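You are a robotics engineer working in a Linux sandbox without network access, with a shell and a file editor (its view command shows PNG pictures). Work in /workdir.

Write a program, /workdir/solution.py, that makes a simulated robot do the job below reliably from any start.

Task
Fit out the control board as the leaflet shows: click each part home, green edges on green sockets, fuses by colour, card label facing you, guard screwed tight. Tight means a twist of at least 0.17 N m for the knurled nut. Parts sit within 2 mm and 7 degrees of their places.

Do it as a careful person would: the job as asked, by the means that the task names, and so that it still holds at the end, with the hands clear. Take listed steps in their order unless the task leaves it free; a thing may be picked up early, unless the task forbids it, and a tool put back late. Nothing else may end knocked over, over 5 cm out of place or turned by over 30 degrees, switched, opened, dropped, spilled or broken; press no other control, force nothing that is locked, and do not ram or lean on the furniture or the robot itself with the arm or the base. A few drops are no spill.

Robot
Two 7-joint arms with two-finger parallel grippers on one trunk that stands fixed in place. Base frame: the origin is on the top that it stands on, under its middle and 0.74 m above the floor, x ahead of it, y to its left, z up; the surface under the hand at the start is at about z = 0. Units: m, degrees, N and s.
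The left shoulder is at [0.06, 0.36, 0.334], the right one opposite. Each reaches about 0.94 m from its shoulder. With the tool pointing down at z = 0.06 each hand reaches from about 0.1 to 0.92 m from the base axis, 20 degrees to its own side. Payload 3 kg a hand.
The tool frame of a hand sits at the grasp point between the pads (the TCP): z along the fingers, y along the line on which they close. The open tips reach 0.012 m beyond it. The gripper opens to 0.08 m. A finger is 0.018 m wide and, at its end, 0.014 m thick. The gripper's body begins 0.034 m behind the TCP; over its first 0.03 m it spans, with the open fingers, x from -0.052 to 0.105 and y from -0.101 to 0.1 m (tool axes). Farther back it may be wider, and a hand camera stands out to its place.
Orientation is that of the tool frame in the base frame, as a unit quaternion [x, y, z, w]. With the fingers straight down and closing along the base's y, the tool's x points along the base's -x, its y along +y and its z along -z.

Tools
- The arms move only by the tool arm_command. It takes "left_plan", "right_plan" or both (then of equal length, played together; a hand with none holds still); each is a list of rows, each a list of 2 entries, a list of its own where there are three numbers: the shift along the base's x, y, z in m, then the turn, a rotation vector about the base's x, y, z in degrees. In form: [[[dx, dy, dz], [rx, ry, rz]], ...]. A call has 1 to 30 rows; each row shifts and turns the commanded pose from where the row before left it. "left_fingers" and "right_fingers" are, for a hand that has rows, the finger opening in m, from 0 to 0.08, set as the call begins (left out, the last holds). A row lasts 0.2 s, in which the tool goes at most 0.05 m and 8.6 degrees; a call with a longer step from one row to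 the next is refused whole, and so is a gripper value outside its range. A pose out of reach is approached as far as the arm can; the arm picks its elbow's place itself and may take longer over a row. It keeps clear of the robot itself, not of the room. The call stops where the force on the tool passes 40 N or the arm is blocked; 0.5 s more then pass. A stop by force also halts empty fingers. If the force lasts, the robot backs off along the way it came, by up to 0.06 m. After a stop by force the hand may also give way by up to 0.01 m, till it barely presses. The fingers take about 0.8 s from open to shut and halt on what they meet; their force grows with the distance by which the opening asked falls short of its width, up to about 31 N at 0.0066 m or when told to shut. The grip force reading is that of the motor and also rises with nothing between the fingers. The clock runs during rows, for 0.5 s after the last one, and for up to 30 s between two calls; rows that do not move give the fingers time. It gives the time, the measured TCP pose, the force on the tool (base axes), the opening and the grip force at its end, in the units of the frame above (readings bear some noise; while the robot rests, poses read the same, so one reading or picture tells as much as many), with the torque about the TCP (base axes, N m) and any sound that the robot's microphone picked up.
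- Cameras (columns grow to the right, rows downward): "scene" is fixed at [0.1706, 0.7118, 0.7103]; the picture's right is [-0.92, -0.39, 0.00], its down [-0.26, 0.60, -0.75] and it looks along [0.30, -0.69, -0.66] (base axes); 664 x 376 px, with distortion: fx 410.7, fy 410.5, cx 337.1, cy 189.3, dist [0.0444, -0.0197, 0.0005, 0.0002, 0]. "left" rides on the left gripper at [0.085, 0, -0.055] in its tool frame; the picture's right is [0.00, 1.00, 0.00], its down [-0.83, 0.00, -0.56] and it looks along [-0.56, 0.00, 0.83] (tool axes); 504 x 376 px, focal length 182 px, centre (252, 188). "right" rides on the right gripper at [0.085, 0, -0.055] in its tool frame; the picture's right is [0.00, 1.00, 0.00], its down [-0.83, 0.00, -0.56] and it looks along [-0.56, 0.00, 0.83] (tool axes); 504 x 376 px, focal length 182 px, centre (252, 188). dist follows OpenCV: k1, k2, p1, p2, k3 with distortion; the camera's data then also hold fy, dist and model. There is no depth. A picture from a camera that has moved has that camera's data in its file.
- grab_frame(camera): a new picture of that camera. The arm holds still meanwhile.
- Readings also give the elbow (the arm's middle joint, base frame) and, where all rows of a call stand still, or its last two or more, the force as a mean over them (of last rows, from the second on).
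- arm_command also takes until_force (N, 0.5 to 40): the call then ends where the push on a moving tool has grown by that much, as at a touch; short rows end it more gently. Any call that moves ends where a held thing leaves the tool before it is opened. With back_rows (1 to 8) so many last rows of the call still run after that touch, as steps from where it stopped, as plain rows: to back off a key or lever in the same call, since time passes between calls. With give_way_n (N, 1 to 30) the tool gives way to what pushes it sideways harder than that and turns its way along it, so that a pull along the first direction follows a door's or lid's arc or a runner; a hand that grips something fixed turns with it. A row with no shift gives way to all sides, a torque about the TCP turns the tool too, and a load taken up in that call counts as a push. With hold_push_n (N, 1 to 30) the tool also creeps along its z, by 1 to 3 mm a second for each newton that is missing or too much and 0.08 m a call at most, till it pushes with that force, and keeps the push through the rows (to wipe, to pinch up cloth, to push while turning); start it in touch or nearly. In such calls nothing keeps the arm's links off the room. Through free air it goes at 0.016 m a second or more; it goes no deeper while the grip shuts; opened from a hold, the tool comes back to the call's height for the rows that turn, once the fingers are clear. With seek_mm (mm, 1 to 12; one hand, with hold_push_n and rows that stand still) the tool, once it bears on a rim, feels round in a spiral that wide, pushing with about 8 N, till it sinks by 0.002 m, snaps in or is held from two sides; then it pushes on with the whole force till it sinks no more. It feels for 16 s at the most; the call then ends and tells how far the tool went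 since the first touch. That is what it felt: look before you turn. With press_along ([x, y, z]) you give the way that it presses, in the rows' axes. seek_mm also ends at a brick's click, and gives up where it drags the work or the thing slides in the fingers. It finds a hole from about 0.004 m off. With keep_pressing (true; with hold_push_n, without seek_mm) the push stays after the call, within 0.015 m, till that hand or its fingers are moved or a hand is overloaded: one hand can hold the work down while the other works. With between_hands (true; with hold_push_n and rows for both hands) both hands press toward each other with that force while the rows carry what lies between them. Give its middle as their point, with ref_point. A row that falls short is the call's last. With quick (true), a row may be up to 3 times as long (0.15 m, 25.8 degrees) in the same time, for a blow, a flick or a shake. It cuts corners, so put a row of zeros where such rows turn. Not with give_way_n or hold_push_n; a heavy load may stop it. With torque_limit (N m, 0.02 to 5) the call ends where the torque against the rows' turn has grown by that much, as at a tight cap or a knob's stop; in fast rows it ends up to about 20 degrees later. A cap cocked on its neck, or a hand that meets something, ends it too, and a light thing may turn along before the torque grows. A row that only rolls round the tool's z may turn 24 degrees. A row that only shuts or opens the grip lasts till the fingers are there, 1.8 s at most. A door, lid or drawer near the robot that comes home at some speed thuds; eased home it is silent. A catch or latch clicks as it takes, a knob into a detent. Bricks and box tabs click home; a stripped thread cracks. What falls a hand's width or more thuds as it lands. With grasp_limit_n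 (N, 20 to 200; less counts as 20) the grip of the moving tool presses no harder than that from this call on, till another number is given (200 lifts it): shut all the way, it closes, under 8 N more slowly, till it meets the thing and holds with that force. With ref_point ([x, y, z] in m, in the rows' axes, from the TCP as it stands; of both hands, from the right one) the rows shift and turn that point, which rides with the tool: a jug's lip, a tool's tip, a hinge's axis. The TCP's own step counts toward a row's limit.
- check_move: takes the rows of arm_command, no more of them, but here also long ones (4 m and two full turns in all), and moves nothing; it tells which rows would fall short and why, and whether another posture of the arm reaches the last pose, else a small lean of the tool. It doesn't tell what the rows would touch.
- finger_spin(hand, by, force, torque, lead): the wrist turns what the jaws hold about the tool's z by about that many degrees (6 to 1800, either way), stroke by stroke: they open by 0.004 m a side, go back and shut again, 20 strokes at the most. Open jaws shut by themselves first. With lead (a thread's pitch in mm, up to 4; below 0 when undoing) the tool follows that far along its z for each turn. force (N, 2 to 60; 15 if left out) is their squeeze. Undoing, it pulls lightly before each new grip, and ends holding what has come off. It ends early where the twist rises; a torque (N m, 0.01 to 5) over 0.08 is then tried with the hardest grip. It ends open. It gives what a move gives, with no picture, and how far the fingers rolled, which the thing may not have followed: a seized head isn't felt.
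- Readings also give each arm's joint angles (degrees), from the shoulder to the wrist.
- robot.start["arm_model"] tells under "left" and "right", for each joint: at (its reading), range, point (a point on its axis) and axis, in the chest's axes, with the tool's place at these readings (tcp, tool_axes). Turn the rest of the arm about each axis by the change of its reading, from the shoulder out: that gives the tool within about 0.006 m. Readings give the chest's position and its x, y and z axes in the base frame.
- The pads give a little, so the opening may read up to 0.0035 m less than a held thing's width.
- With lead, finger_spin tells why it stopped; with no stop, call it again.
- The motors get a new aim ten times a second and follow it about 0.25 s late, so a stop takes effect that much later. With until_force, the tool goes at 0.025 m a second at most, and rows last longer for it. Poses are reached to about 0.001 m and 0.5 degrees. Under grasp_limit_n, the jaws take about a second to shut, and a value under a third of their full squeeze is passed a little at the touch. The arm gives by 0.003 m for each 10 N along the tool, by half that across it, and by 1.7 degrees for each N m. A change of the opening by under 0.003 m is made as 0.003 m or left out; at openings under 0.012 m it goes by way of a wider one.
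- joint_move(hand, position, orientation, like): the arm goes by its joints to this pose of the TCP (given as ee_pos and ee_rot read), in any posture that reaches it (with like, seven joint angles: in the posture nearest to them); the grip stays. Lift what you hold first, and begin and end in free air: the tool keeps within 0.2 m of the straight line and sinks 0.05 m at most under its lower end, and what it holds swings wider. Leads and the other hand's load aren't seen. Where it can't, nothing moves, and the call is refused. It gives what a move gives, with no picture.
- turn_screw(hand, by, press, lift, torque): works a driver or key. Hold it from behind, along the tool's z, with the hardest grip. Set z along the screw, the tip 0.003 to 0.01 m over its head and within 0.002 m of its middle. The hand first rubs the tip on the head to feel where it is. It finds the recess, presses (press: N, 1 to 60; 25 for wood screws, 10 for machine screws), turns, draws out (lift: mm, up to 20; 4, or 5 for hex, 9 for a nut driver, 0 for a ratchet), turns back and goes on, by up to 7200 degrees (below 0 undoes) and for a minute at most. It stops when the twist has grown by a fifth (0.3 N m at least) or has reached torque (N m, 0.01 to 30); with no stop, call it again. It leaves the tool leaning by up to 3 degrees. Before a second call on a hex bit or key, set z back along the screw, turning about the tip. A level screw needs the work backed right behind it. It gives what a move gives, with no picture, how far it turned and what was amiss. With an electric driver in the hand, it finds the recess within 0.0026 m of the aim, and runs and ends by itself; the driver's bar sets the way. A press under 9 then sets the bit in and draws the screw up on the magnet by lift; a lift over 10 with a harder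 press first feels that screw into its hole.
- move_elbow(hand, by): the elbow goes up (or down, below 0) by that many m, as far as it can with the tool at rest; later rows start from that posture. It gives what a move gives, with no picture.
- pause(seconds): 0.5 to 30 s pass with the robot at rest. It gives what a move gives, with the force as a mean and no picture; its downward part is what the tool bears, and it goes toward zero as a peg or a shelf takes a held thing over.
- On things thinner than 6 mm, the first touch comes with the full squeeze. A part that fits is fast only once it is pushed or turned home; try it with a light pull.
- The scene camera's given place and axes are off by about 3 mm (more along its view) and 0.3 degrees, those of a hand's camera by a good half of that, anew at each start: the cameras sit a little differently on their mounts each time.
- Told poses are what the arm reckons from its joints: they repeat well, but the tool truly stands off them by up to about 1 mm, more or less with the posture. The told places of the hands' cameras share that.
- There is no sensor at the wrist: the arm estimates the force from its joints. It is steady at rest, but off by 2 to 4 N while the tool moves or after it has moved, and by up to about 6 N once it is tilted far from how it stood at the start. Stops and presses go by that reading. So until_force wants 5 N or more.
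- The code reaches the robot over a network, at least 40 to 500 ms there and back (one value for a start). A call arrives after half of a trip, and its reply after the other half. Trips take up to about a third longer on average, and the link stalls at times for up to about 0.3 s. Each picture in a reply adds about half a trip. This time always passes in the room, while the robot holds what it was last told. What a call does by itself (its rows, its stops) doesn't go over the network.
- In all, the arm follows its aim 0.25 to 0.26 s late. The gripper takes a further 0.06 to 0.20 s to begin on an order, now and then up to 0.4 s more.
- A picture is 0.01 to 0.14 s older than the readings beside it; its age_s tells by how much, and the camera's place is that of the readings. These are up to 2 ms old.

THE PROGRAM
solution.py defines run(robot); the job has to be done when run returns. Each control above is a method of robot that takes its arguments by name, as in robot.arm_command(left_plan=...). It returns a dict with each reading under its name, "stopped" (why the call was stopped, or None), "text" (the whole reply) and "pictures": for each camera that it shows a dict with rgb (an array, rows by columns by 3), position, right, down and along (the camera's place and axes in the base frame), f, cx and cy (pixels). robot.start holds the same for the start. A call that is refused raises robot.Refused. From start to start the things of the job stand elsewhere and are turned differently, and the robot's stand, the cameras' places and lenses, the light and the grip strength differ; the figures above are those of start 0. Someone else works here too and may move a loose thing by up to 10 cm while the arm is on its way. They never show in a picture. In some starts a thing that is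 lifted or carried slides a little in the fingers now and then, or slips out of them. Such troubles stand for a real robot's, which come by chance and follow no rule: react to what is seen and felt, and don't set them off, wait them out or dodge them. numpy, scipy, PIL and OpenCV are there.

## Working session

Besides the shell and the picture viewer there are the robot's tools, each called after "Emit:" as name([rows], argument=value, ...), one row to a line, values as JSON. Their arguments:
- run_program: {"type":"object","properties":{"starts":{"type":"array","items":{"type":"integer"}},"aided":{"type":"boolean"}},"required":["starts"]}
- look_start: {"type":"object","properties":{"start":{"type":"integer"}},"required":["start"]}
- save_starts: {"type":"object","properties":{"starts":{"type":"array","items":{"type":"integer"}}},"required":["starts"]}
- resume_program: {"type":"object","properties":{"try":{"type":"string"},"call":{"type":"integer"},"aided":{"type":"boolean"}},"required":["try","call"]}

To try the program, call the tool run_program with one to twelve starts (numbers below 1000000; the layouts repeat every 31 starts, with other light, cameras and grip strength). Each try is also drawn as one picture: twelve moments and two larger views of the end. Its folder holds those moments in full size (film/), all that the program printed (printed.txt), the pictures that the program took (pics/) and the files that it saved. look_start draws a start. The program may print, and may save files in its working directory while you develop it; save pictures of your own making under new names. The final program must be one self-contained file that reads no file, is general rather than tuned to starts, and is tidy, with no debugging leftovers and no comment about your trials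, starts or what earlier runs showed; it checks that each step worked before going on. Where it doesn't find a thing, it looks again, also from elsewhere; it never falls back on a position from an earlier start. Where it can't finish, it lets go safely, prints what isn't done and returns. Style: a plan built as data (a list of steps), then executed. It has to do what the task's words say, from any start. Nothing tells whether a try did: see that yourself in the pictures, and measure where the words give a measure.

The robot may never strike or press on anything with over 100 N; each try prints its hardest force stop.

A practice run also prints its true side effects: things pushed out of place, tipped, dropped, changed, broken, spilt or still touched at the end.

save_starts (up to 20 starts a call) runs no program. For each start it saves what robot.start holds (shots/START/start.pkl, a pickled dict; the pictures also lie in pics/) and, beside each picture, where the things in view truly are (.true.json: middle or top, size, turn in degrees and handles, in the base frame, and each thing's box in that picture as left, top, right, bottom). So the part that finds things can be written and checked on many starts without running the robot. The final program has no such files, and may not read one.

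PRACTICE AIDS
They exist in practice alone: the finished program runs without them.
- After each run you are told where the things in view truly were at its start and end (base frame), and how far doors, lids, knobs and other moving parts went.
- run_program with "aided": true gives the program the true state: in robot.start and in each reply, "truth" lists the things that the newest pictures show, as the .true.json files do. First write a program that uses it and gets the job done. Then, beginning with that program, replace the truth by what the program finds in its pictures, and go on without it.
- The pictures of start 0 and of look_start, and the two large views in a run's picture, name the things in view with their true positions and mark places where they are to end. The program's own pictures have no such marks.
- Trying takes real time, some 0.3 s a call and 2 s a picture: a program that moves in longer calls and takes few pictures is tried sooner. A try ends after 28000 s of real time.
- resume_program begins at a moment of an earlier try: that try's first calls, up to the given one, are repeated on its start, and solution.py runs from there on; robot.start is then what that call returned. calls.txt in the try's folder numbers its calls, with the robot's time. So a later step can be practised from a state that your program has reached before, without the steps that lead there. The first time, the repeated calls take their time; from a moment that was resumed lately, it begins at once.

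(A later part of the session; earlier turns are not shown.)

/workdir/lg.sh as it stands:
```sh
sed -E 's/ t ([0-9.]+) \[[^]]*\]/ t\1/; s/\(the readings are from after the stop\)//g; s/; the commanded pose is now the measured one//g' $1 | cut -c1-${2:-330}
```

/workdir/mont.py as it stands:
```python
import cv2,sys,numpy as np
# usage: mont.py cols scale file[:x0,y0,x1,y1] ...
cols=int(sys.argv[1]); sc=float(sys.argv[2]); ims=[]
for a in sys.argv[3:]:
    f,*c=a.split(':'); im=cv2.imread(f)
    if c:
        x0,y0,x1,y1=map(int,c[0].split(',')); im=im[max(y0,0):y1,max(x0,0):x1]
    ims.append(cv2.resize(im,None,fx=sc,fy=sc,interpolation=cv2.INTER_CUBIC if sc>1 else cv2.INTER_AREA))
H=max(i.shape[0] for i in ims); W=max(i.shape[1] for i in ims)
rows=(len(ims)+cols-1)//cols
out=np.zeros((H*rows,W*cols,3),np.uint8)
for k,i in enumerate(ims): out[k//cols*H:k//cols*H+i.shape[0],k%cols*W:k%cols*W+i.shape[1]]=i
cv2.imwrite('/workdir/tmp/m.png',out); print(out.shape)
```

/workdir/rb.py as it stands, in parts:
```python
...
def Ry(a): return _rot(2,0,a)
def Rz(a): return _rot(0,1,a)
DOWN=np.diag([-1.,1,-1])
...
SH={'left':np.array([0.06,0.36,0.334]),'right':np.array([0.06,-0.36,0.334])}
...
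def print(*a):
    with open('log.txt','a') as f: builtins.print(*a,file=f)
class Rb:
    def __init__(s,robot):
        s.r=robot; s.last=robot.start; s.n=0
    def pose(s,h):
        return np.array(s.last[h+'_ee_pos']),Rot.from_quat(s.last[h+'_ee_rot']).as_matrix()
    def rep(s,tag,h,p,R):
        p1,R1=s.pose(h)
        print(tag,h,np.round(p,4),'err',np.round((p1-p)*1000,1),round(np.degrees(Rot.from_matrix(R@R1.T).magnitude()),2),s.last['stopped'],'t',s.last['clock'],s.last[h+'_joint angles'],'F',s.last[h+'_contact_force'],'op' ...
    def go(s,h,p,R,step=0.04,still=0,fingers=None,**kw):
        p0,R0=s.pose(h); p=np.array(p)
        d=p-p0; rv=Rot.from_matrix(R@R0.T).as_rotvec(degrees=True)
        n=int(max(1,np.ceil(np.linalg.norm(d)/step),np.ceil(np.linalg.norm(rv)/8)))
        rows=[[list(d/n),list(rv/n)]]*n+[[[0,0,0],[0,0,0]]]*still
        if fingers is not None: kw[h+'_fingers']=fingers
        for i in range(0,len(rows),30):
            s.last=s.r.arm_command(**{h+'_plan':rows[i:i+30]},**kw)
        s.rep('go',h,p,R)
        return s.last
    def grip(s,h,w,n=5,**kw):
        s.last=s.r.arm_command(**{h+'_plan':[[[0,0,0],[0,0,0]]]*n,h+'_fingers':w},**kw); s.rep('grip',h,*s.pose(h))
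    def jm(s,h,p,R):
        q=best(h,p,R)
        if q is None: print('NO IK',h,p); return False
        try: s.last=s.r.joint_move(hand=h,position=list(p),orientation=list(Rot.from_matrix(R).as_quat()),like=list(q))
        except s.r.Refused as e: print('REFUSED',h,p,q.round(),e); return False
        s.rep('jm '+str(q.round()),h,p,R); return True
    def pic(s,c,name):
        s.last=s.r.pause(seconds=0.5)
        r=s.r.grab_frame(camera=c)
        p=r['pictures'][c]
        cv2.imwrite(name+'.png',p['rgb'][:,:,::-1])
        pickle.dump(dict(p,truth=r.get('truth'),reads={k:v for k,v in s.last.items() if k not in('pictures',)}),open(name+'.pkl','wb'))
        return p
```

View /workdir/tmp/m.png

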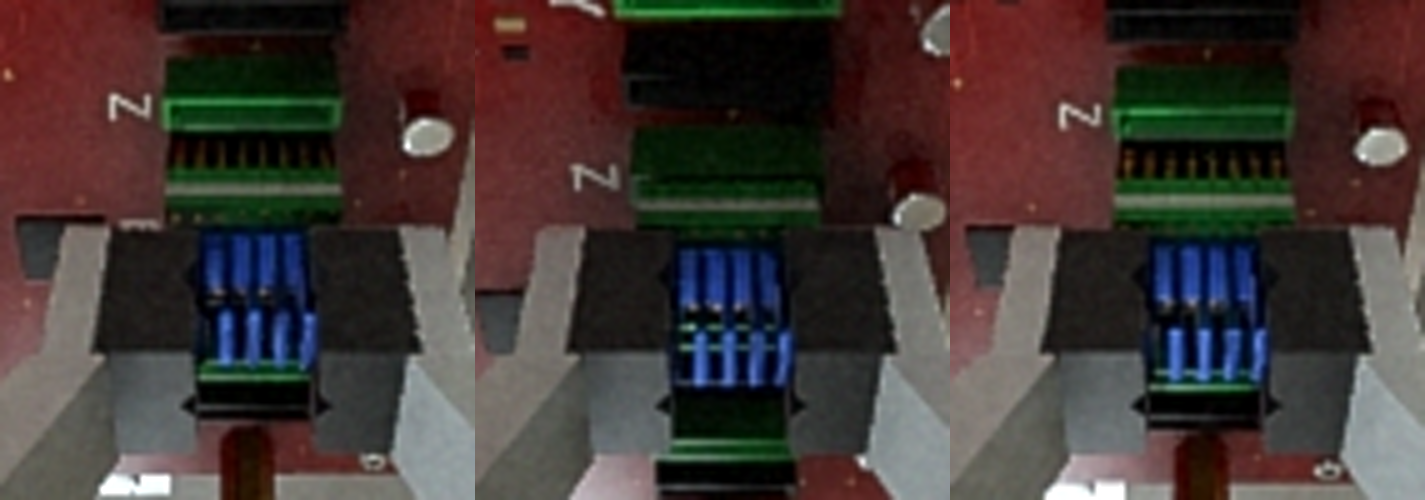

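```bash
cd /workdir; python3 - <<'E'
s=open('rb.py').read()
s=s.replace("s.r=robot; s.last=robot.start; s.n=0","s.r=robot; s.last=robot.start; s.n=0; s.cmd={h:s.pose(h) for h in SH}")
s=s.replace("p0,R0=s.pose(h); p=np.array(p)","p0,R0=s.cmd[h]; p=np.array(p)")
s=s.replace("        s.rep('go',h,p,R)\n","""        s.cmd[h]=(p,R)
        if s.last['stopped']:
            pm,Rm=s.pose(h); s.cmd[h]=(p0+d*((pm-p0)@d)/(d@d),R) if 'line' in s.last['stopped'] else (pm,Rm)
        s.rep('go',h,p,R)
""")
s=s.replace("s.rep('jm '+str(q.round()),h,p,R); return True","s.cmd[h]=(np.array(p),R); s.rep('jm',h,p,R); return True")
s=s.replace("s.last['stopped'],'t'","(s.last['stopped'] or '')[:90],'t'").replace("'chest','clock'))])","'chest','clock','stopped'))])")
s+='''
    def truth(s,*names):
        r=s.r.grab_frame(camera='scene'); print('TRUTH',[(t['name'],t['centre'],t['yaw'],t['tilt']) for t in r['truth'] if t['centre'][2]>0.012 and t['name'].startswith(names)])
    def push(s,h,fmax=30,n=22):
        for i in range(n):
            s.last=s.r.arm_command(**{h+'_plan':[[[0,0,-0.0015],[0,0,0]],[[0,0,0],[0,0,0]]]}); s.cmd[h]=(s.cmd[h][0]-[0,0,0.0015],s.cmd[h][1])
            ex=[l for l in s.last['text'].split('\\n') if not l.startswith(('left','right','chest','clock'))]
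            print('  push',round(s.pose(h)[0][2]*1e3,1),s.last[h+'_contact_force'][2],ex)
            if ex or s.last[h+'_contact_force'][2]>fmax: break
        p=s.cmd[h][0].copy(); p[2]=s.pose(h)[0][2]+0.0003; s.go(h,p,s.cmd[h][1],step=0.005)
'''
open('rb.py','w').write(s)
E
cat rb.py > solution.py; cat >> solution.py <<'E'
def run(robot):
    b=Rb(robot)
    T=robot.start['truth']
    def th(n,i=0): return [t for t in T if t['name']==n][i]
    Z=np.array([0.3433,-0.0095,0.0]); up=lambda z:np.array([0,0,z])
    def park(h): g=1 if h=='left' else -1; b.jm(h,[0.3,0.6*g,0.35],Rz(45*g)@DOWN)
    def insert(h,s,R,z,name,w,nm):
        b.jm(h,s+up(0.16),R)
        b.go(h,s+up(z),R,still=2); b.pic(h,f'x_{name}5')
        b.go(h,s+up(z-0.03),R,step=0.001,until_force=5); b.truth(nm); b.push(h); b.pic(h,f'x_{name}6'); b.truth(nm)
        b.grip(h,w); b.go(h,s+up(0.12),R); b.pic(h,f'x_{name}7'); b.truth(nm)
    A,B='right','left'
    park(B)
    t=th('fuse',0); c=np.array(t['centre']); R=Rz(t['yaw']-90)@DOWN
    p=c+R@[0.0072,0,0]; p[2]=0.03
    b.jm(A,p+up(0.08),R); b.go(A,p,R,fingers=0.034)
    b.go(A,p-up(0.022),R,step=0.002,until_force=5); p=b.cmd[A][0]+up(0.0007); b.go(A,p,R,still=1); b.pic(A,'x_f0')
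    b.grip(A,0.0); b.pic(A,'x_f1'); b.go(A,p+up(0.1),R)
    H=np.array([0.33,0.0,0.2])
    RA=Rz(90)@Ry(-45)@DOWN; RB=Rz(-90)@Ry(-48)@DOWN@Rz(90)
    b.jm(A,H,RA); b.truth('fuse')
    pb=H+RA@[-0.0225,0,0.0095]
    b.jm(B,pb-RB[:,2]*0.10,RB)
    b.go(B,pb-RB[:,2]*0.025,RB,fingers=0.016,still=2); b.pic(B,'x_f2')
    b.go(B,pb,RB,step=0.005,until_force=6,still=2); b.pic(B,'x_f3')
    b.grip(B,0.0); b.grip(A,0.04); b.go(A,H-RA[:,2]*0.06,RA); b.pic(B,'x_f4'); b.truth('fuse')
    b.go(A,H-RA[:,2]*0.12,RA); park(A)
    insert(B,Z+[-0.0596,0.0732,0],Rz(-90)@DOWN,0.056,'f',0.016,'fuse')
    h='left'
    t=th('wireless module'); p=np.array(t['centre']); p[2]=0.0177; R=Rz(t['yaw'])@DOWN
    b.jm(h,p+up(0.12),R); b.go(h,p+up(0.025),R,fingers=0.048); b.go(h,p,R,step=0.005,until_force=6,still=1); b.pic(h,'x_w0'); b.grip(h,0); b.go(h,p+up(0.12),R)
    insert(h,Z+[-0.0592,-0.0068,0],Rz(-90)@DOWN,0.05,'w',0.044,'wire')
    park(h); h='right'
    t=th('memory card'); p=np.array(t['centre']); p[2]=0.036; R=Rz(t['yaw'])@DOWN
    b.jm(h,[0.4,-0.25,0.2],DOWN); park(h); h='left'
    b.jm(h,[0.35,-0.1,0.2],R); b.go(h,p+up(0.1),R)
    b.go(h,p+up(0.025),R,fingers=0.018); b.go(h,p,R,step=0.005,until_force=6,still=1); b.pic(h,'x_c0'); b.grip(h,0); b.go(h,p+up(0.025),R,step=0.005); b.go(h,p+up(0.12),R); b.go(h,[0.35,-0.1,0.2],R)
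    insert(h,Z+[-0.0596,-0.0658,0],Rz(-90)@DOWN,0.068,'c',0.016,'memo')
    park(h); h='right'
    t=th('driver guard'); p=np.array(t['centre']); p[2]=0.0145; R=Rz(t['yaw']+180)@DOWN
    b.jm(h,p+up(0.12),R); b.go(h,p+up(0.025),R,fingers=0.056); b.go(h,p,R,step=0.005,until_force=6,still=1); b.pic(h,'x_g0'); b.grip(h,0); b.go(h,p+up(0.15),R)
    insert(h,Z,Rz(90)@DOWN,0.083,'g',0.052,'driver')
    t=th('knurled nut',1); p=np.array(t['centre']); p[2]=0.016; R=Rz(90)@DOWN
    b.jm(h,p+up(0.1),R); b.go(h,p+up(0.025),R,fingers=0.042); b.go(h,p,R,step=0.005,until_force=6,still=1); b.pic(h,'x_n0'); b.grip(h,0); b.go(h,p+up(0.1),R)
    s=Z+[0,-0.0855,0]; R=DOWN
    b.jm(h,s+up(0.16),R); b.go(h,s+up(0.085),R,still=2); b.pic(h,'x_n1')
    b.go(h,s+up(0.06),R,step=0.001,until_force=5); b.truth('knur'); b.pic(h,'x_n2')
E
```

```text
(no output)
```

Emit:
run_program(starts=[2], aided=true)

```text
start 2: the program ran to its end; ended at 226 s after 168 calls; force stops 0; side effects: cb nut1 is still touched; picture: runs/012_start2/film.png
truly, at the start (base frame, m): driver guard middle [0.509, -0.313, 0.005], turned -173.0 degrees; stepper driver middle [0.248, 0.232, 0.008], turned -112.0 degrees; stepper driver middle [0.13, -0.122, 0.008], turned -101.0 degrees; stepper driver middle [0.238, 0.29, 0.008], turned 33.0 degrees; stepper driver middle [0.458, 0.268, 0.008], turned 16.0 degrees; stepper driver middle [0.149, 0.214, 0.008], turned -139.0 degrees; fuse middle [0.368, -0.259, 0.002], turned -117.0 degrees; fuse middle [0.323, -0.207, 0.002], turned 125.0 degrees; wireless module middle [0.427, 0.214, 0.007], turned 22.0 degrees; memory card middle [0.276, -0.321, 0.021], turned -89.0 degrees; knurled nut middle [0.05, -0.167, 0.007], turned -49.0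 degrees; knurled nut middle [0.226, -0.175, 0.007], turned 178.0 degrees; leaflet middle [0.639, 0.06, 0.133], turned -99.0 degrees; slot rack middle [0.276, -0.271, 0.009], turned -89.0 degrees
truly, at the end (base frame, m): driver guard middle [0.343, -0.01, 0.051], turned -90.0 degrees; stepper driver middle [0.248, 0.232, 0.008], turned -112.0 degrees; stepper driver middle [0.13, -0.122, 0.008], turned -101.0 degrees; stepper driver middle [0.238, 0.29, 0.008], turned 33.0 degrees; stepper driver middle [0.458, 0.268, 0.008], turned 16.0 degrees; stepper driver middle [0.149, 0.214, 0.008], turned -139.0 degrees; fuse middle [0.329, 0.07, 0.016], turned -73.0 degrees; fuse middle [0.323, -0.207, 0.002], turned 125.0 degrees; wireless module middle [0.285, -0.018, 0.023], turned -90.0 degrees; memory card middle [0.286, -0.07, 0.034], turned -86.0 degrees; knurled nut middle [0.05, -0.167, 0.007], turned -49.0 degrees; knurled nut middle [0.343, -0.095, 0.069], turned 85.0 degrees; slot rack middle [0.275, -0.271, 0.009], turned -89.0 degrees; clamp knob middle [0.32, 0.568, 0.099], turned -90.0 degrees; gear guard middle [0.32, 0.589, 0.088], turned -90.0 degrees; new gear middle [0.32, 0.568, 0.072], turned -82.0 degrees
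```

```bash
cd /workdir; d=$(ls -d runs/* | tail -1); cd $d; sh ../../lg.sh log.txt 230 | grep -v "^jm" | awk '/push/{printf "%s %s %s%s%s|",$2,$3,$4,$5,$6; next}{print}' | sed 's/\[\]//g; s/stopped in row//; s/the force on the tool changed by as much as was as//' | grep -E "TRUTH|grip|REF|hand\)|\||NO IK"; tail -3 calls.txt; python3 ../../mont.py 5 1.6 $(for n in f1 f2 f3 f4 f5 f7 w0 w5 w7 c0 c5 c7 n0 n1 n2; do echo x_$n.png:160,150,345,310; done)
```

```text
go right [ 0.3744 -0.2623  0.008 ] err [0.1 0.2 4.4] 0.07  11 (right hand): ked; the t11.5 F [-1.4, -2.0, 0.3] op 0.0344 0.0 
grip right [ 0.3746 -0.2621  0.0132] err [0. 0. 0.] 0.0  t15.8 F [-0.7, -2.1, 0.9] op 0.0168 23.9 
TRUTH [('fuse', [0.33, 0.012, 0.197], 180.0, 42)]
grip left [0.3301 0.0228 0.2084] err [0. 0. 0.] 0.0  t37.3 F [1.7, 1.3, 1.0] op 0.0044 24.0 
grip right [ 0.3301 -0.0004  0.2   ] err [0. 0. 0.] 0.0  t39.3 F [-0.3, -2.2, -0.1] op 0.04 0.1 
TRUTH [('fuse', [0.33, 0.012, 0.198], 180.0, 43)]
go left [0.2837 0.0637 0.026 ] err [-0.2  0.2 21.4] 0.36  10 (left hand): ked; the  t57.5 F [0.3, -2.7, 0.9] op 0.0044 24.2 
TRUTH [('fuse', [0.283, 0.064, 0.032], -90.0, 4)]
47.4 3.9 |47.4 9.8 |47.4 12.7 |47.2 18.0 |47.2 21.5 |46.9 26.8 |46.4 26.8 |44.9 28.2 |43.4 28.5 |42.1 28.8 |42.0 32.5 |go left [0.2837 0.0637 0.0423] err [-0.1  0.1 -0. ] 0.08  t70.2 F [-1.1, -1.7, 1.1] op 0.0044 24.4 
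TRUTH [('fuse', [0.283, 0.065, 0.032], -90.0, 3)]
grip left [0.2835 0.0639 0.0423] err [0. 0. 0.] 0.0  t73.6 F [-1.1, -1.6, 0.8] op 0.0164 0.1 
TRUTH [('fuse', [0.329, 0.07, 0.016], -73.0, 87)]
grip left [0.4273 0.2144 0.0174] err [0. 0. 0.] 0.0  t85.3 F [-0.1, -1.8, 2.1] op 0.0312 23.5 
go left [ 0.2841 -0.0163  0.02  ] err [-0.2  0.2 19.9] 0.3  13 (left hand): ked; the  t95.4 F [1.5, -1.6, 0.2] op 0.0312 24.3 
TRUTH [('wireless module', [0.284, -0.016, 0.029], -90.0, 0)]
39.9 2.5 |39.9 8.4 |38.6 5.8 |38.1 8.3 |37.7 11.4 |36.9 14.1 |35.0 12.9 |34.0 14.7 ['heard:snap']|go left [ 0.2841 -0.0163  0.0343] err [ 0.9 -1.1 -0.3] 0.23  t104.8 F [3.0, -4.2, -1.1] op 0.0312 23.7 
TRUTH [('wireless module', [0.285, -0.018, 0.023], -90.0, 2)]
grip left [ 0.2841 -0.0163  0.0341] err [0. 0. 0.] 0.0  t108.2 F [2.3, -2.1, -0.1] op 0.044 0.1 
TRUTH [('wireless module', [0.285, -0.018, 0.023], -90.0, 2)]
grip left [ 0.2759 -0.321   0.0365] err [0. 0. 0.] 0.0  t132.7 F [0.6, -2.2, -1.1] op 0.0016 24.3 
go left [ 0.2837 -0.0753  0.038 ] err [ 0.3  0.2 21.1] 0.11  12 (left hand): ked; the  t146.2 F [1.5, -2.4, -0.2] op 0.0016 24.1 
TRUTH [('memory card', [0.284, -0.075, 0.044], -90.0, 0)]
59.1 2.1 |59.1 6.8 |59.3 10.0 |59.2 14.0 |59.2 17.5 |59.2 22.0 |59.2 24.6 |59.1 29.7 |57.9 30.6 |go left [ 0.2837 -0.0753  0.0582] err [-0.3  0.2 -0.5] 0.11  t156.8 F [0.7, -3.6, 1.8] op 0.0016 23.9 
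TRUTH [('memory card', [0.283, -0.075, 0.044], -90.0, 1)]
grip left [ 0.2834 -0.0752  0.0589] err [0. 0. 0.] 0.0  t160.2 F [1.2, -3.7, 0.5] op 0.0156 0.1 
TRUTH [('memory card', [0.286, -0.07, 0.034], -86.0, 52)]
grip right [ 0.5091 -0.3134  0.0149] err [0. 0. 0.] 0.0  t174.6 F [0.0, -2.4, 1.7] op 0.0372 24.0 
go right [ 0.3433 -0.0095  0.053 ] err [ 0.1 -0.2  8. ] 0.16  24 (right hand): ked; the t187.1 F [1.3, -0.9, 1.6] op 0.0372 24.1 
TRUTH [('driver guard', [0.343, -0.01, 0.051], -90.0, 0)]
61.0 4.5 |60.9 10.2 |60.9 13.1 |60.9 18.7 |60.9 21.4 |60.9 27.3 |60.9 29.8 |59.3 29.0 |59.1 31.0 |go right [ 0.3433 -0.0095  0.0594] err [ 0.1  0.4 -0.3] 0.11  t197.8 F [1.0, -2.1, 0.8] op 0.0372 24.1 
TRUTH [('driver guard', [0.343, -0.01, 0.051], -90.0, 0)]
grip right [ 0.3434 -0.0091  0.0591] err [0. 0. 0.] 0.0  t201.3 F [1.4, -1.9, 0.4] op 0.0524 0.1 
TRUTH [('driver guard', [0.343, -0.01, 0.051], -90.0, 0)]
grip right [ 0.2268 -0.1751  0.0161] err [0. 0. 0.] 0.0  t214.9 F [1.2, -2.1, 4.4] op 0.0244 23.7 
REFUSED right [ 0.3433 -0.095   0.16  ] [ 38.  -8.   5. 158.   2.  30.  42.] it found no way there; nothing moved
go right [ 0.3433 -0.095   0.06  ] err [ 0.1  0.4 18.6] 0.28  8 (right hand): ked; the  t224.4 F [-0.3, -0.7, 0.4] op 0.0244 24.7 
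TRUTH [('knurled nut', [0.343, -0.095, 0.069], 85.0, 0)]
165 224.6 s grab_frame
166 225.8 s pause
167 225.9 s grab_frame
(768, 1480, 3)
```

View /workdir/tmp/m.png

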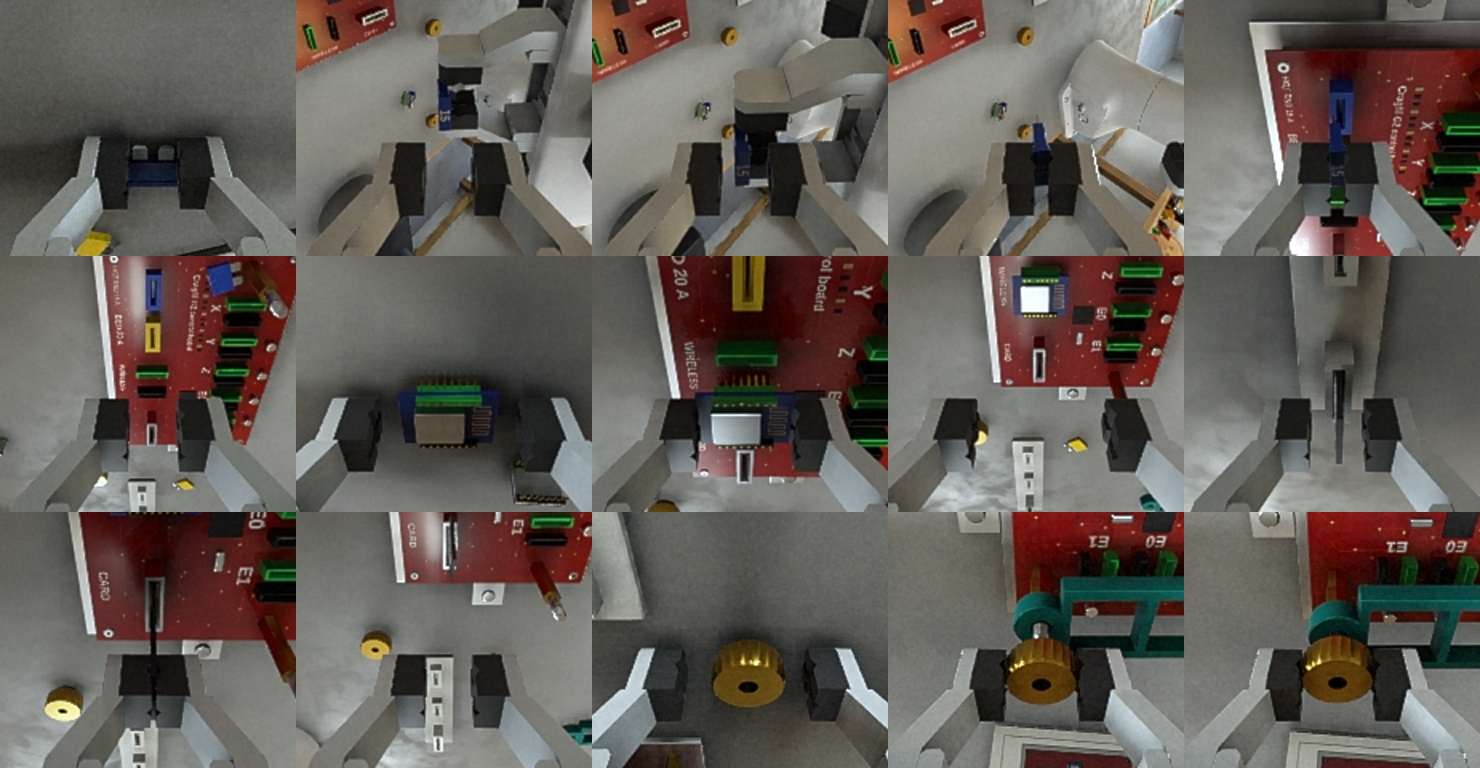

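```bash
cd /workdir; cat rb.py > solution.py; cat >> solution.py <<'E'
def run(robot):
    b=Rb(robot); h='right'
    for i in range(5):
        t=time.time()
        b.last=robot.finger_spin(hand=h,by=720,force=15,torque=0.22,lead=1.0); b.rep('spin',h,*b.pose(h)); print(b.last['stopped'],b.last[h+'_wrist_torque'],b.last[h+'_ee_rot'],time.time()-t); b.truth('knur','driver'); b.pic(h,f'x_n{i}')
E
```

```text
(no output)
```

Emit:
resume_program(try="012_start2", call=166, aided=true)

```text
start 2: the program ran to its end; ended at 479 s after 20 calls; force stops 0; side effects: none; picture: runs/013_start2/film.png
truly, at the start (base frame, m): driver guard middle [0.509, -0.313, 0.005], turned -173.0 degrees; stepper driver middle [0.248, 0.232, 0.008], turned -112.0 degrees; stepper driver middle [0.13, -0.122, 0.008], turned -101.0 degrees; stepper driver middle [0.238, 0.29, 0.008], turned 33.0 degrees; stepper driver middle [0.458, 0.268, 0.008], turned 16.0 degrees; stepper driver middle [0.149, 0.214, 0.008], turned -139.0 degrees; fuse middle [0.368, -0.259, 0.002], turned -117.0 degrees; fuse middle [0.323, -0.207, 0.002], turned 125.0 degrees; wireless module middle [0.427, 0.214, 0.007], turned 22.0 degrees; memory card middle [0.276, -0.321, 0.021], turned -89.0 degrees; knurled nut middle [0.05, -0.167, 0.007], turned -49.0 degrees; knurled nut middle [0.226, -0.175, 0.007], turned 178.0 degrees; leaflet middle [0.639, 0.06, 0.133], turned -99.0 degrees; slot rack middle [0.276, -0.271, 0.009], turned -89.0 degrees
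truly, at the end (base frame, m): driver guard middle [0.343, -0.01, 0.051], turned -90.0 degrees; stepper driver middle [0.248, 0.232, 0.008], turned -112.0 degrees; stepper driver middle [0.13, -0.122, 0.008], turned -101.0 degrees; stepper driver middle [0.238, 0.29, 0.008], turned 33.0 degrees; stepper driver middle [0.458, 0.268, 0.008], turned 16.0 degrees; stepper driver middle [0.149, 0.214, 0.008], turned -139.0 degrees; fuse middle [0.329, 0.07, 0.016], turned -73.0 degrees; fuse middle [0.323, -0.207, 0.002], turned 125.0 degrees; wireless module middle [0.285, -0.018, 0.023], turned -90.0 degrees; memory card middle [0.286, -0.07, 0.034], turned -86.0 degrees; knurled nut middle [0.05, -0.167, 0.007], turned -49.0 degrees; knurled nut middle [0.343, -0.095, 0.063], turned 87.0 degrees; slot rack middle [0.275, -0.271, 0.009], turned -89.0 degrees; clamp knob middle [0.32, 0.568, 0.099], turned -90.0 degrees; gear guard middle [0.32, 0.589, 0.088], turned -90.0 degrees; new gear middle [0.32, 0.568, 0.072], turned -82.0 degrees
```

```bash
cd /workdir; d=$(ls -d runs/* | tail -1); cd $d; sh ../../lg.sh log.txt 630;  python3 ../../mont.py 5 1.6 $(for n in n0 n1 n2 n3 n4; do echo x_$n.png:160,150,345,310; done)
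```

```text
spin right [ 0.3433 -0.0947  0.0768] err [0. 0. 0.] 0.0  t266.7 F [1.2, -0.9, 1.1] op 0.0384 0.2 ['fingers rolled: 720.0', 'strokes: 5']
None [0.13, 0.15, -0.14] [1.0, 0.001, -0.004, -0.003] 34.69094777107239
TRUTH [('driver guard', [0.343, -0.01, 0.051], -90.0, 0)]
spin right [ 0.3434 -0.0947  0.074 ] err [0. 0. 0.] 0.0  t318.1 F [-1.6, -1.7, 0.6] op 0.0384 0.1 ['fingers rolled: 720.0', 'strokes: 5']
None [0.34, 0.0, 0.06] [1.0, 0.0, -0.004, -0.01] 42.380895376205444
TRUTH [('driver guard', [0.343, -0.01, 0.051], -90.0, 0), ('knurled nut', [0.343, -0.095, 0.065], 86.0, 0)]
spin right [ 0.343  -0.0949  0.0707] err [0. 0. 0.] 0.0  t369.5 F [1.5, -0.7, 0.5] op 0.0384 0.1 ['fingers rolled: 720.0', 'strokes: 5']
None [0.19, 0.37, -0.02] [1.0, -0.006, 0.0, -0.012] 45.73020672798157
TRUTH [('driver guard', [0.343, -0.01, 0.051], -90.0, 0), ('knurled nut', [0.343, -0.095, 0.063], 99.0, 0)]
spin right [ 0.3431 -0.0944  0.0695] err [0. 0. 0.] 0.0 the twist at the wrist rose to the torque asked for t432.2 F [-1.3, -1.1, 1.9] op 0.0384 0.1 ['fingers rolled: 585.0', 'strokes: 6']
the twist at the wrist rose to the torque asked for [0.25, -0.01, -0.06] [0.605, 0.796, 0.008, -0.008] 64.33938574790955
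TRUTH [('driver guard', [0.343, -0.01, 0.051], -90.0, 0), ('knurled nut', [0.343, -0.095, 0.063], 98.0, 0)]
spin right [ 0.3434 -0.0948  0.068 ] err [0. 0. 0.] 0.0 the twist at the wrist rose to the torque asked for t477.4 F [0.8, -1.7, -0.5] op 0.0384 0.1 ['fingers rolled: 382.0', 'strokes: 5']
the twist at the wrist rose to the torque asked for [0.25, 0.24, -0.06] [0.387, 0.922, 0.01, -0.006] 49.46472907066345
TRUTH [('driver guard', [0.343, -0.01, 0.051], -90.0, 0), ('knurled nut', [0.343, -0.095, 0.063], 87.0, 0)]
(256, 1480, 3)
```

View /workdir/tmp/m.png

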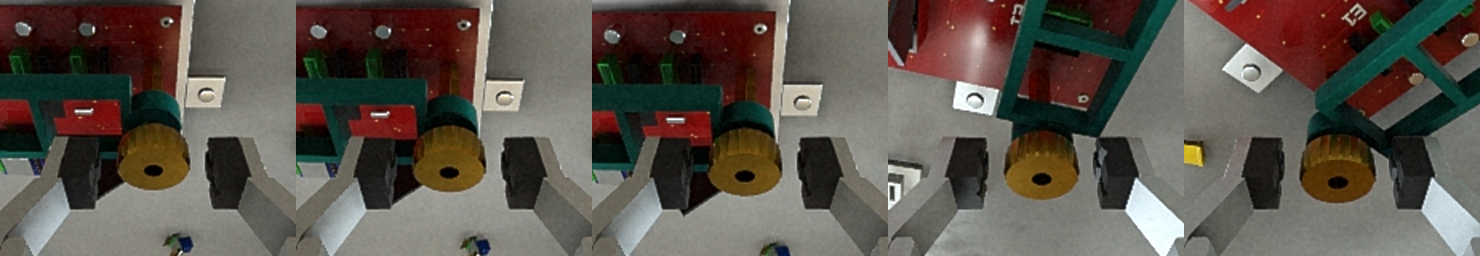

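```bash
cd /workdir; cat rb.py > solution.py; cat >> solution.py <<'E'
def run(robot):
    b=Rb(robot); h='right'
    def yaw(): R=b.pose(h)[1]; return round(np.degrees(np.arctan2(-R[1,0],-R[0,0])),1)
    def nut():
        r=robot.grab_frame(camera=h); return [(t['centre'],t['yaw'],t['tilt']) for t in r['truth'] if t['name'].startswith('knur') and t['centre'][2]>0.03]
    def turn(a,n,dz=0,still=0,**kw):
        b.last=robot.arm_command(right_plan=[[[0,0,dz/n],[0,0,a/n]]]*n+[[[0,0,0],[0,0,0]]]*still,**kw); r=b.last
        print('turn',a,'yaw',yaw(),b.pose(h)[0],r[h+'_contact_force'],r[h+'_wrist_torque'][2],r[h+'_opening'],r[h+'_joint angles'][6],(r['stopped'] or '')[:110],r.get('heard'),r['clock'])
        return r['stopped']
    turn(0,3,right_fingers=0.036); turn(140,6)
    for i in range(12):
        turn(0,1,right_fingers=0.0)
        st=turn(-240,10,-0.00067,torque_limit=0.15); print(nut())
        if st: break
        turn(0,1,right_fingers=0.036); turn(240,10,still=1)
    for i in range(12):
        turn(-4,1,still=1); print('    ',nut())
        if abs(b.last[h+'_wrist_torque'][2])>0.5: break
    turn(0,1,right_fingers=0.036); print(nut())
E
```

```text
(no output)
```

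Emit:
resume_program(try="012_start2", call=166, aided=true)

```text
start 2: the program ran to its end; ended at 266 s after 41 calls; force stops 0; side effects: none; picture: runs/014_start2/film.png
truly, at the start (base frame, m): driver guard middle [0.509, -0.313, 0.005], turned -173.0 degrees; stepper driver middle [0.248, 0.232, 0.008], turned -112.0 degrees; stepper driver middle [0.13, -0.122, 0.008], turned -101.0 degrees; stepper driver middle [0.238, 0.29, 0.008], turned 33.0 degrees; stepper driver middle [0.458, 0.268, 0.008], turned 16.0 degrees; stepper driver middle [0.149, 0.214, 0.008], turned -139.0 degrees; fuse middle [0.368, -0.259, 0.002], turned -117.0 degrees; fuse middle [0.323, -0.207, 0.002], turned 125.0 degrees; wireless module middle [0.427, 0.214, 0.007], turned 22.0 degrees; memory card middle [0.276, -0.321, 0.021], turned -89.0 degrees; knurled nut middle [0.05, -0.167, 0.007], turned -49.0 degrees; knurled nut middle [0.226, -0.175, 0.007], turned 178.0 degrees; leaflet middle [0.639, 0.06, 0.133], turned -99.0 degrees; slot rack middle [0.276, -0.271, 0.009], turned -89.0 degrees
truly, at the end (base frame, m): driver guard middle [0.343, -0.01, 0.051], turned -90.0 degrees; stepper driver middle [0.248, 0.232, 0.008], turned -112.0 degrees; stepper driver middle [0.13, -0.122, 0.008], turned -101.0 degrees; stepper driver middle [0.238, 0.29, 0.008], turned 33.0 degrees; stepper driver middle [0.458, 0.268, 0.008], turned 16.0 degrees; stepper driver middle [0.149, 0.214, 0.008], turned -139.0 degrees; fuse middle [0.329, 0.07, 0.016], turned -73.0 degrees; fuse middle [0.323, -0.207, 0.002], turned 125.0 degrees; wireless module middle [0.285, -0.018, 0.023], turned -90.0 degrees; memory card middle [0.286, -0.07, 0.034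], turned -86.0 degrees; knurled nut middle [0.05, -0.167, 0.007], turned -49.0 degrees; knurled nut middle [0.343, -0.095, 0.067], turned -136.0 degrees; slot rack middle [0.275, -0.271, 0.009], turned -89.0 degrees; clamp knob middle [0.32, 0.568, 0.099], turned -90.0 degrees; gear guard middle [0.32, 0.589, 0.088], turned -90.0 degrees; new gear middle [0.32, 0.568, 0.072], turned -82.0 degrees
```

```bash
cd /workdir; d=$(ls -d runs/* | tail -1); cd $d; grep -v -E "^turn (0|240) " log.txt | cut -c1-220
```

```text
turn 140 yaw 109.7 [ 0.3422 -0.0952  0.0773] [-0.8, -2.0, 0.7] 0.01 0.0364 -209.0  None 228.9
turn -240 yaw -131.1 [ 0.3435 -0.0945  0.0767] [1.5, 3.1, 0.6] -0.09 0.024 9.2  None 232.9
[([0.343, -0.095, 0.068], -153.0, 0)]
turn -240 yaw -131.1 [ 0.3436 -0.0944  0.0756] [2.8, 0.9, 1.2] 0.03 0.024 9.3  None 242.5
[([0.343, -0.095, 0.068], -34.0, 0)]
turn -240 yaw 55.8 [ 0.3431 -0.0947  0.0754] [1.7, -1.9, 0.4] -0.02 0.024 -167.1 stopped in row 3 (right hand): the torque grew by the amount asked; the commanded pose is now the measured one None 249.6
[([0.343, -0.095, 0.067], -87.0, 0)]
turn -4 yaw 51.8 [ 0.3431 -0.0947  0.0754] [-1.2, -1.2, 1.5] -0.05 0.024 -163.8  None 250.8
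     [([0.343, -0.095, 0.067], -91.0, 0)]
turn -4 yaw 47.5 [ 0.3431 -0.0947  0.0754] [-1.4, -1.7, 1.9] -0.11 0.024 -158.2  None 252.1
     [([0.343, -0.095, 0.067], -96.0, 0)]
turn -4 yaw 43.7 [ 0.343  -0.0947  0.0753] [-0.3, -1.0, 1.8] -0.02 0.024 -155.1  None 253.3
     [([0.343, -0.095, 0.067], -99.0, 0)]
turn -4 yaw 39.6 [ 0.343  -0.0946  0.0753] [0.5, -2.5, 1.5] -0.03 0.024 -149.3  None 254.5
     [([0.343, -0.095, 0.067], -104.0, 0)]
turn -4 yaw 35.6 [ 0.343  -0.0946  0.0753] [0.2, -2.7, 0.6] -0.08 0.024 -146.2  None 255.8
     [([0.343, -0.095, 0.067], -107.0, 0)]
turn -4 yaw 31.7 [ 0.343  -0.0946  0.0753] [-0.9, -1.4, -0.3] -0.02 0.024 -143.0  None 257.0
     [([0.343, -0.095, 0.067], -112.0, 0)]
turn -4 yaw 27.7 [ 0.343  -0.0945  0.0753] [-0.9, -0.4, 0.4] -0.08 0.024 -137.7  None 258.2
     [([0.343, -0.095, 0.067], -116.0, 0)]
turn -4 yaw 23.5 [ 0.343  -0.0945  0.0753] [-0.9, -1.1, 1.3] -0.1 0.024 -134.5  None 259.4
     [([0.343, -0.095, 0.067], -120.0, 0)]
turn -4 yaw 19.7 [ 0.343  -0.0945  0.0753] [0.6, -2.0, 1.3] -0.16 0.024 -131.4  None 260.6
     [([0.343, -0.095, 0.067], -123.0, 0)]
turn -4 yaw 15.7 [ 0.3426 -0.0947  0.0755] [1.2, -3.5, 0.0] -0.03 0.024 -126.1  None 261.9
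     [([0.343, -0.095, 0.067], -127.0, 0)]
turn -4 yaw 11.6 [ 0.3426 -0.0947  0.0755] [-0.4, -1.1, 0.0] -0.07 0.024 -122.9  None 263.1
     [([0.343, -0.095, 0.067], -132.0, 0)]
turn -4 yaw 7.5 [ 0.3426 -0.0947  0.0754] [0.4, -1.8, 1.9] -0.05 0.024 -119.7  None 264.3
     [([0.343, -0.095, 0.067], -136.0, 0)]
[([0.343, -0.095, 0.067], -136.0, 0)]
```

```bash
cd /workdir; sed -i 's/torque_limit=0.15/torque_limit=0.3/; s/turn(140,6)/turn(100,6)/' solution.py
```

```text
(no output)
```

Emit:
resume_program(try="012_start2", call=166, aided=true)

```text
start 2: the program ran to its end; ended at 317 s after 71 calls; force stops 0; side effects: none; picture: runs/015_start2/film.png
truly, at the start (base frame, m): driver guard middle [0.509, -0.313, 0.005], turned -173.0 degrees; stepper driver middle [0.248, 0.232, 0.008], turned -112.0 degrees; stepper driver middle [0.13, -0.122, 0.008], turned -101.0 degrees; stepper driver middle [0.238, 0.29, 0.008], turned 33.0 degrees; stepper driver middle [0.458, 0.268, 0.008], turned 16.0 degrees; stepper driver middle [0.149, 0.214, 0.008], turned -139.0 degrees; fuse middle [0.368, -0.259, 0.002], turned -117.0 degrees; fuse middle [0.323, -0.207, 0.002], turned 125.0 degrees; wireless module middle [0.427, 0.214, 0.007], turned 22.0 degrees; memory card middle [0.276, -0.321, 0.021], turned -89.0 degrees; knurled nut middle [0.05, -0.167, 0.007], turned -49.0 degrees; knurled nut middle [0.226, -0.175, 0.007], turned 178.0 degrees; leaflet middle [0.639, 0.06, 0.133], turned -99.0 degrees; slot rack middle [0.276, -0.271, 0.009], turned -89.0 degrees
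truly, at the end (base frame, m): driver guard middle [0.343, -0.01, 0.051], turned -90.0 degrees; stepper driver middle [0.248, 0.232, 0.008], turned -112.0 degrees; stepper driver middle [0.13, -0.122, 0.008], turned -101.0 degrees; stepper driver middle [0.238, 0.29, 0.008], turned 33.0 degrees; stepper driver middle [0.458, 0.268, 0.008], turned 16.0 degrees; stepper driver middle [0.149, 0.214, 0.008], turned -139.0 degrees; fuse middle [0.329, 0.07, 0.016], turned -73.0 degrees; fuse middle [0.323, -0.207, 0.002], turned 125.0 degrees; wireless module middle [0.285, -0.018, 0.023], turned -90.0 degrees; memory card middle [0.286, -0.07, 0.034], turned -86.0 degrees; knurled nut middle [0.05, -0.167, 0.007], turned -49.0 degrees; knurled nut middle [0.343, -0.095, 0.063], turned 96.0 degrees; slot rack middle [0.275, -0.271, 0.009], turned -89.0 degrees; clamp knob middle [0.32, 0.568, 0.099], turned -90.0 degrees; gear guard middle [0.32, 0.589, 0.088], turned -90.0 degrees; new gear middle [0.32, 0.568, 0.072], turned -82.0 degrees
```

```bash
cd /workdir; d=$(ls -d runs/* | tail -1); cd $d; grep -v -E "^turn (0|240) " log.txt | cut -c1-190 | paste - - 
```

```text
turn 100 yaw 100.2 [ 0.3436 -0.0947  0.0781] [-0.2, -2.3, 1.3] 0.04 0.0364 -202.5  None 229.1	turn -240 yaw -140.5 [ 0.3433 -0.0946  0.0784] [-1.3, -2.5, 4.1] 0.02 0.024 18.6  None 232.7
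[([0.343, -0.095, 0.068], -153.0, 0)]	turn -240 yaw -140.1 [ 0.3435 -0.0945  0.0764] [-0.2, -2.9, 1.7] -0.05 0.024 18.5  None 242.0
[([0.343, -0.095, 0.068], -34.0, 0)]	turn -240 yaw -140.1 [ 0.3434 -0.0942  0.0758] [-1.2, -2.5, 2.2] -0.1 0.024 18.4  None 250.7
[([0.343, -0.095, 0.067], 86.0, 0)]	turn -240 yaw -140.2 [ 0.3432 -0.0946  0.0748] [-0.3, -1.5, -0.1] 0.14 0.024 18.5  None 258.6
[([0.343, -0.095, 0.066], -154.0, 0)]	turn -240 yaw -140.3 [ 0.3437 -0.0943  0.0739] [-0.2, 0.2, 1.4] 0.03 0.024 18.6  None 267.3
[([0.343, -0.095, 0.066], -34.0, 0)]	turn -240 yaw -140.0 [ 0.3431 -0.0946  0.0723] [1.0, -2.2, -0.4] -0.07 0.024 18.3  None 275.5
[([0.343, -0.095, 0.065], 86.0, 0)]	turn -240 yaw -140.2 [ 0.3433 -0.0946  0.0717] [0.2, -1.2, 0.8] 0.01 0.024 18.7  None 284.0
[([0.343, -0.095, 0.064], -154.0, 0)]	turn -240 yaw -140.4 [ 0.3433 -0.0945  0.0713] [-0.2, -2.6, 2.4] -0.06 0.024 18.5  None 291.7
[([0.343, -0.095, 0.064], -35.0, 0)]	turn -240 yaw -140.2 [ 0.3436 -0.0944  0.0705] [1.1, -2.9, 1.1] 0.0 0.024 18.6 stopped in row 10 (right hand): the torque grew by the amount asked; the commanded pose is now the measured on 
[([0.343, -0.095, 0.063], 97.0, 0)]	turn -4 yaw -143.8 [ 0.3435 -0.0945  0.0705] [-0.1, -2.7, 0.1] -0.12 0.024 22.2  None 301.6
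     [([0.343, -0.095, 0.063], 97.0, 0)]	turn -4 yaw -147.7 [ 0.3436 -0.0945  0.0705] [0.1, -1.4, 0.9] 0.06 0.024 26.1  None 302.8
     [([0.343, -0.095, 0.063], 97.0, 0)]	turn -4 yaw -151.5 [ 0.3436 -0.0945  0.0705] [0.1, -2.3, 0.4] 0.08 0.024 29.9  None 304.1
     [([0.343, -0.095, 0.063], 97.0, 0)]	turn -4 yaw -155.8 [ 0.3436 -0.0945  0.0705] [-0.3, -2.5, -0.2] 0.08 0.024 34.1  None 305.3
     [([0.343, -0.095, 0.063], 97.0, 0)]	turn -4 yaw -159.6 [ 0.3437 -0.0945  0.0705] [0.7, -1.4, -0.3] 0.2 0.024 38.0  None 306.5
     [([0.343, -0.095, 0.063], 97.0, 0)]	turn -4 yaw -163.6 [ 0.3437 -0.0945  0.0705] [0.7, -2.3, 1.3] 0.14 0.024 41.9  None 307.7
     [([0.343, -0.095, 0.063], 97.0, 0)]	turn -4 yaw -167.6 [ 0.3438 -0.0946  0.0705] [0.1, -1.2, 1.2] 0.13 0.0244 46.0  None 308.9
     [([0.343, -0.095, 0.063], 97.0, 0)]	turn -4 yaw -171.7 [ 0.3438 -0.0946  0.0705] [0.1, -1.1, 0.4] 0.25 0.024 50.1  None 310.1
     [([0.343, -0.095, 0.063], 97.0, 0)]	turn -4 yaw -175.6 [ 0.3438 -0.0946  0.0705] [0.5, -3.5, 0.3] 0.0 0.024 53.9  None 311.4
     [([0.343, -0.095, 0.063], 96.0, 0)]	turn -4 yaw -179.7 [ 0.3438 -0.0947  0.0705] [0.0, -1.6, 1.1] 0.21 0.0244 57.9  None 312.6
     [([0.343, -0.095, 0.063], 96.0, 0)]	turn -4 yaw 176.1 [ 0.3439 -0.0947  0.0705] [0.1, -2.0, -0.5] 0.18 0.024 62.1  None 313.9
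     [([0.343, -0.095, 0.063], 96.0, 0)]	turn -4 yaw 172.3 [ 0.3439 -0.0947  0.0705] [-0.8, -1.2, 1.6] 0.17 0.024 66.0  None 315.1
     [([0.343, -0.095, 0.063], 96.0, 0)]	[([0.343, -0.095, 0.063], 96.0, 0)]
```

```bash
cd /workdir; python3 - <<'E'
s=open('solution.py').read()
s=s[:s.index("    turn(0,3,right_fingers=0.036)")]
s+='''
    turn(200,9,still=1)
    print('FREE')
    for lim in (0.1,0.15,0.2):
        turn(-60,10,torque_limit=lim); y=yaw(); turn(12-y,8,still=1)
    for lim in (0.2,0.3,0.4,0.5):
        print('LIM',lim); turn(0,1,right_fingers=0.0); turn(-60,10,torque_limit=lim); turn(0,1,right_fingers=0.036); print(nut()); y=yaw(); turn(12-y,8,still=1)
    print('FAST'); turn(0,1,right_fingers=0.0); turn(-144,6); turn(0,1,right_fingers=0.036); print(nut()); turn(144,8,-0.0015,still=1)
    print('LOW'); turn(0,1,right_fingers=0.0); turn(-144,6); turn(0,1,right_fingers=0.036); print(nut()); turn(144,8,0.005,still=1)
    print('HIGH'); turn(0,1,right_fingers=0.0); turn(-144,6); turn(0,1,right_fingers=0.036); print(nut()); turn(144,8,-0.0035,still=1)
    for tq in (0.3,0.45):
        b.last=robot.finger_spin(hand=h,by=200,force=60,torque=tq); b.rep('spin',h,*b.pose(h)); print(b.last['stopped'],nut())
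'''
open('solution.py','w').write(s)
E
```

```text
(no output)
```

Emit:
resume_program(try="015_start2", call=236, aided=true)

```text
start 2: the program ran to its end; ended at 412 s after 46 calls; force stops 0; side effects: none; picture: runs/016_start2/film.png
truly, at the start (base frame, m): driver guard middle [0.509, -0.313, 0.005], turned -173.0 degrees; stepper driver middle [0.248, 0.232, 0.008], turned -112.0 degrees; stepper driver middle [0.13, -0.122, 0.008], turned -101.0 degrees; stepper driver middle [0.238, 0.29, 0.008], turned 33.0 degrees; stepper driver middle [0.458, 0.268, 0.008], turned 16.0 degrees; stepper driver middle [0.149, 0.214, 0.008], turned -139.0 degrees; fuse middle [0.368, -0.259, 0.002], turned -117.0 degrees; fuse middle [0.323, -0.207, 0.002], turned 125.0 degrees; wireless module middle [0.427, 0.214, 0.007], turned 22.0 degrees; memory card middle [0.276, -0.321, 0.021], turned -89.0 degrees; knurled nut middle [0.05, -0.167, 0.007], turned -49.0 degrees; knurled nut middle [0.226, -0.175, 0.007], turned 178.0 degrees; leaflet middle [0.639, 0.06, 0.133], turned -99.0 degrees; slot rack middle [0.276, -0.271, 0.009], turned -89.0 degrees
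truly, at the end (base frame, m): driver guard middle [0.343, -0.01, 0.051], turned -90.0 degrees; stepper driver middle [0.248, 0.232, 0.008], turned -112.0 degrees; stepper driver middle [0.13, -0.122, 0.008], turned -101.0 degrees; stepper driver middle [0.238, 0.29, 0.008], turned 33.0 degrees; stepper driver middle [0.458, 0.268, 0.008], turned 16.0 degrees; stepper driver middle [0.149, 0.214, 0.008], turned -139.0 degrees; fuse middle [0.329, 0.07, 0.016], turned -73.0 degrees; fuse middle [0.323, -0.207, 0.002], turned 125.0 degrees; wireless module middle [0.285, -0.018, 0.023], turned -90.0 degrees; memory card middle [0.286, -0.07, 0.034], turned -86.0 degrees; knurled nut middle [0.05, -0.167, 0.007], turned -49.0 degrees; knurled nut middle [0.343, -0.095, 0.063], turned 86.0 degrees; slot rack middle [0.275, -0.271, 0.009], turned -89.0 degrees; clamp knob middle [0.32, 0.568, 0.099], turned -90.0 degrees; gear guard middle [0.32, 0.589, 0.088], turned -90.0 degrees; new gear middle [0.32, 0.568, 0.072], turned -82.0 degrees
```

```bash
cd /workdir; tail -2 runs/015_start2/calls.txt; d=$(ls -d runs/* | tail -1); cd $d; grep -v -E "^turn [0-9]" log.txt | cut -c1-210 
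```

```text
236 316.3 s arm_command
237 316.4 s grab_frame
FREE
turn -60 yaw 3.7 [ 0.3437 -0.095   0.0699] [-0.8, -3.1, 1.0] 0.02 0.036 -103.3 stopped in row 3 (right hand): the torque grew by the amount asked; the commanded pose is now the measured one None 320.1
turn -60 yaw -48.3 [ 0.3437 -0.0951  0.0705] [0.1, -2.3, -0.2] -0.03 0.036 -63.9  None 325.5
turn -60 yaw -47.9 [ 0.3438 -0.095   0.0701] [-0.9, -2.7, 3.1] -0.01 0.036 -62.6  None 330.6
LIM 0.2
turn -60 yaw 9.3 [ 0.3429 -0.0947  0.0703] [-1.6, -0.7, -0.5] -0.14 0.0244 -107.0 stopped in row 2 (right hand): the torque grew by the amount asked; the commanded pose is now the measured one None 335.2
[([0.343, -0.095, 0.063], 96.0, 0)]
LIM 0.3
turn -60 yaw -3.9 [ 0.3425 -0.0946  0.0702] [-1.9, -2.4, 0.5] -0.1 0.024 -96.1 stopped in row 4 (right hand): the torque grew by the amount asked; the commanded pose is now the measured one None 341.6
[([0.343, -0.095, 0.063], 96.0, 0)]
LIM 0.4
turn -60 yaw -47.6 [ 0.343  -0.0944  0.0702] [1.5, 0.7, 1.5] -0.02 0.0244 -62.4  None 349.9
[([0.343, -0.095, 0.063], 96.0, 0)]
LIM 0.5
turn -60 yaw -48.0 [ 0.3428 -0.0943  0.0702] [0.5, -1.0, 0.5] 0.21 0.0244 -62.4  None 358.6
[([0.343, -0.095, 0.063], 96.0, 0)]
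FAST
turn -144 yaw -132.2 [ 0.3429 -0.0949  0.0703] [2.5, -2.4, 0.2] 0.13 0.0244 10.7  None 365.1
[([0.343, -0.095, 0.063], 94.0, 0)]
LOW
turn -144 yaw -132.1 [ 0.3427 -0.0952  0.0685] [-0.8, -1.1, 0.0] -0.09 0.0244 10.5  None 371.8
[([0.343, -0.095, 0.063], 87.0, 0)]
HIGH
turn -144 yaw -132.2 [ 0.3429 -0.0949  0.0735] [1.1, -0.6, -0.5] 0.02 0.0244 10.6  None 378.3
[([0.343, -0.095, 0.063], 87.0, 0)]
spin right [ 0.344  -0.0945  0.0702] err [0. 0. 0.] 0.0  t 391.9 [28.1, 28.9, 19.4, 124.4, 161.3, -29.5, 69.7] F [-0.4, -1.7, 1.0] op 0.0372 0.1 ['fingers rolled: 200.0', 'strokes: 2']
None [([0.343, -0.095, 0.063], 86.0, 0)]
spin right [ 0.3457 -0.0944  0.0703] err [0. 0. 0.] 0.0  t 411.3 [30.5, 28.8, 16.1, 123.7, 164.7, -29.5, 86.2] F [-0.3, -3.1, 1.2] op 0.0384 0.0 ['fingers rolled: 200.0', 'strokes: 2']
None [([0.343, -0.095, 0.063], 86.0, 0)]
```

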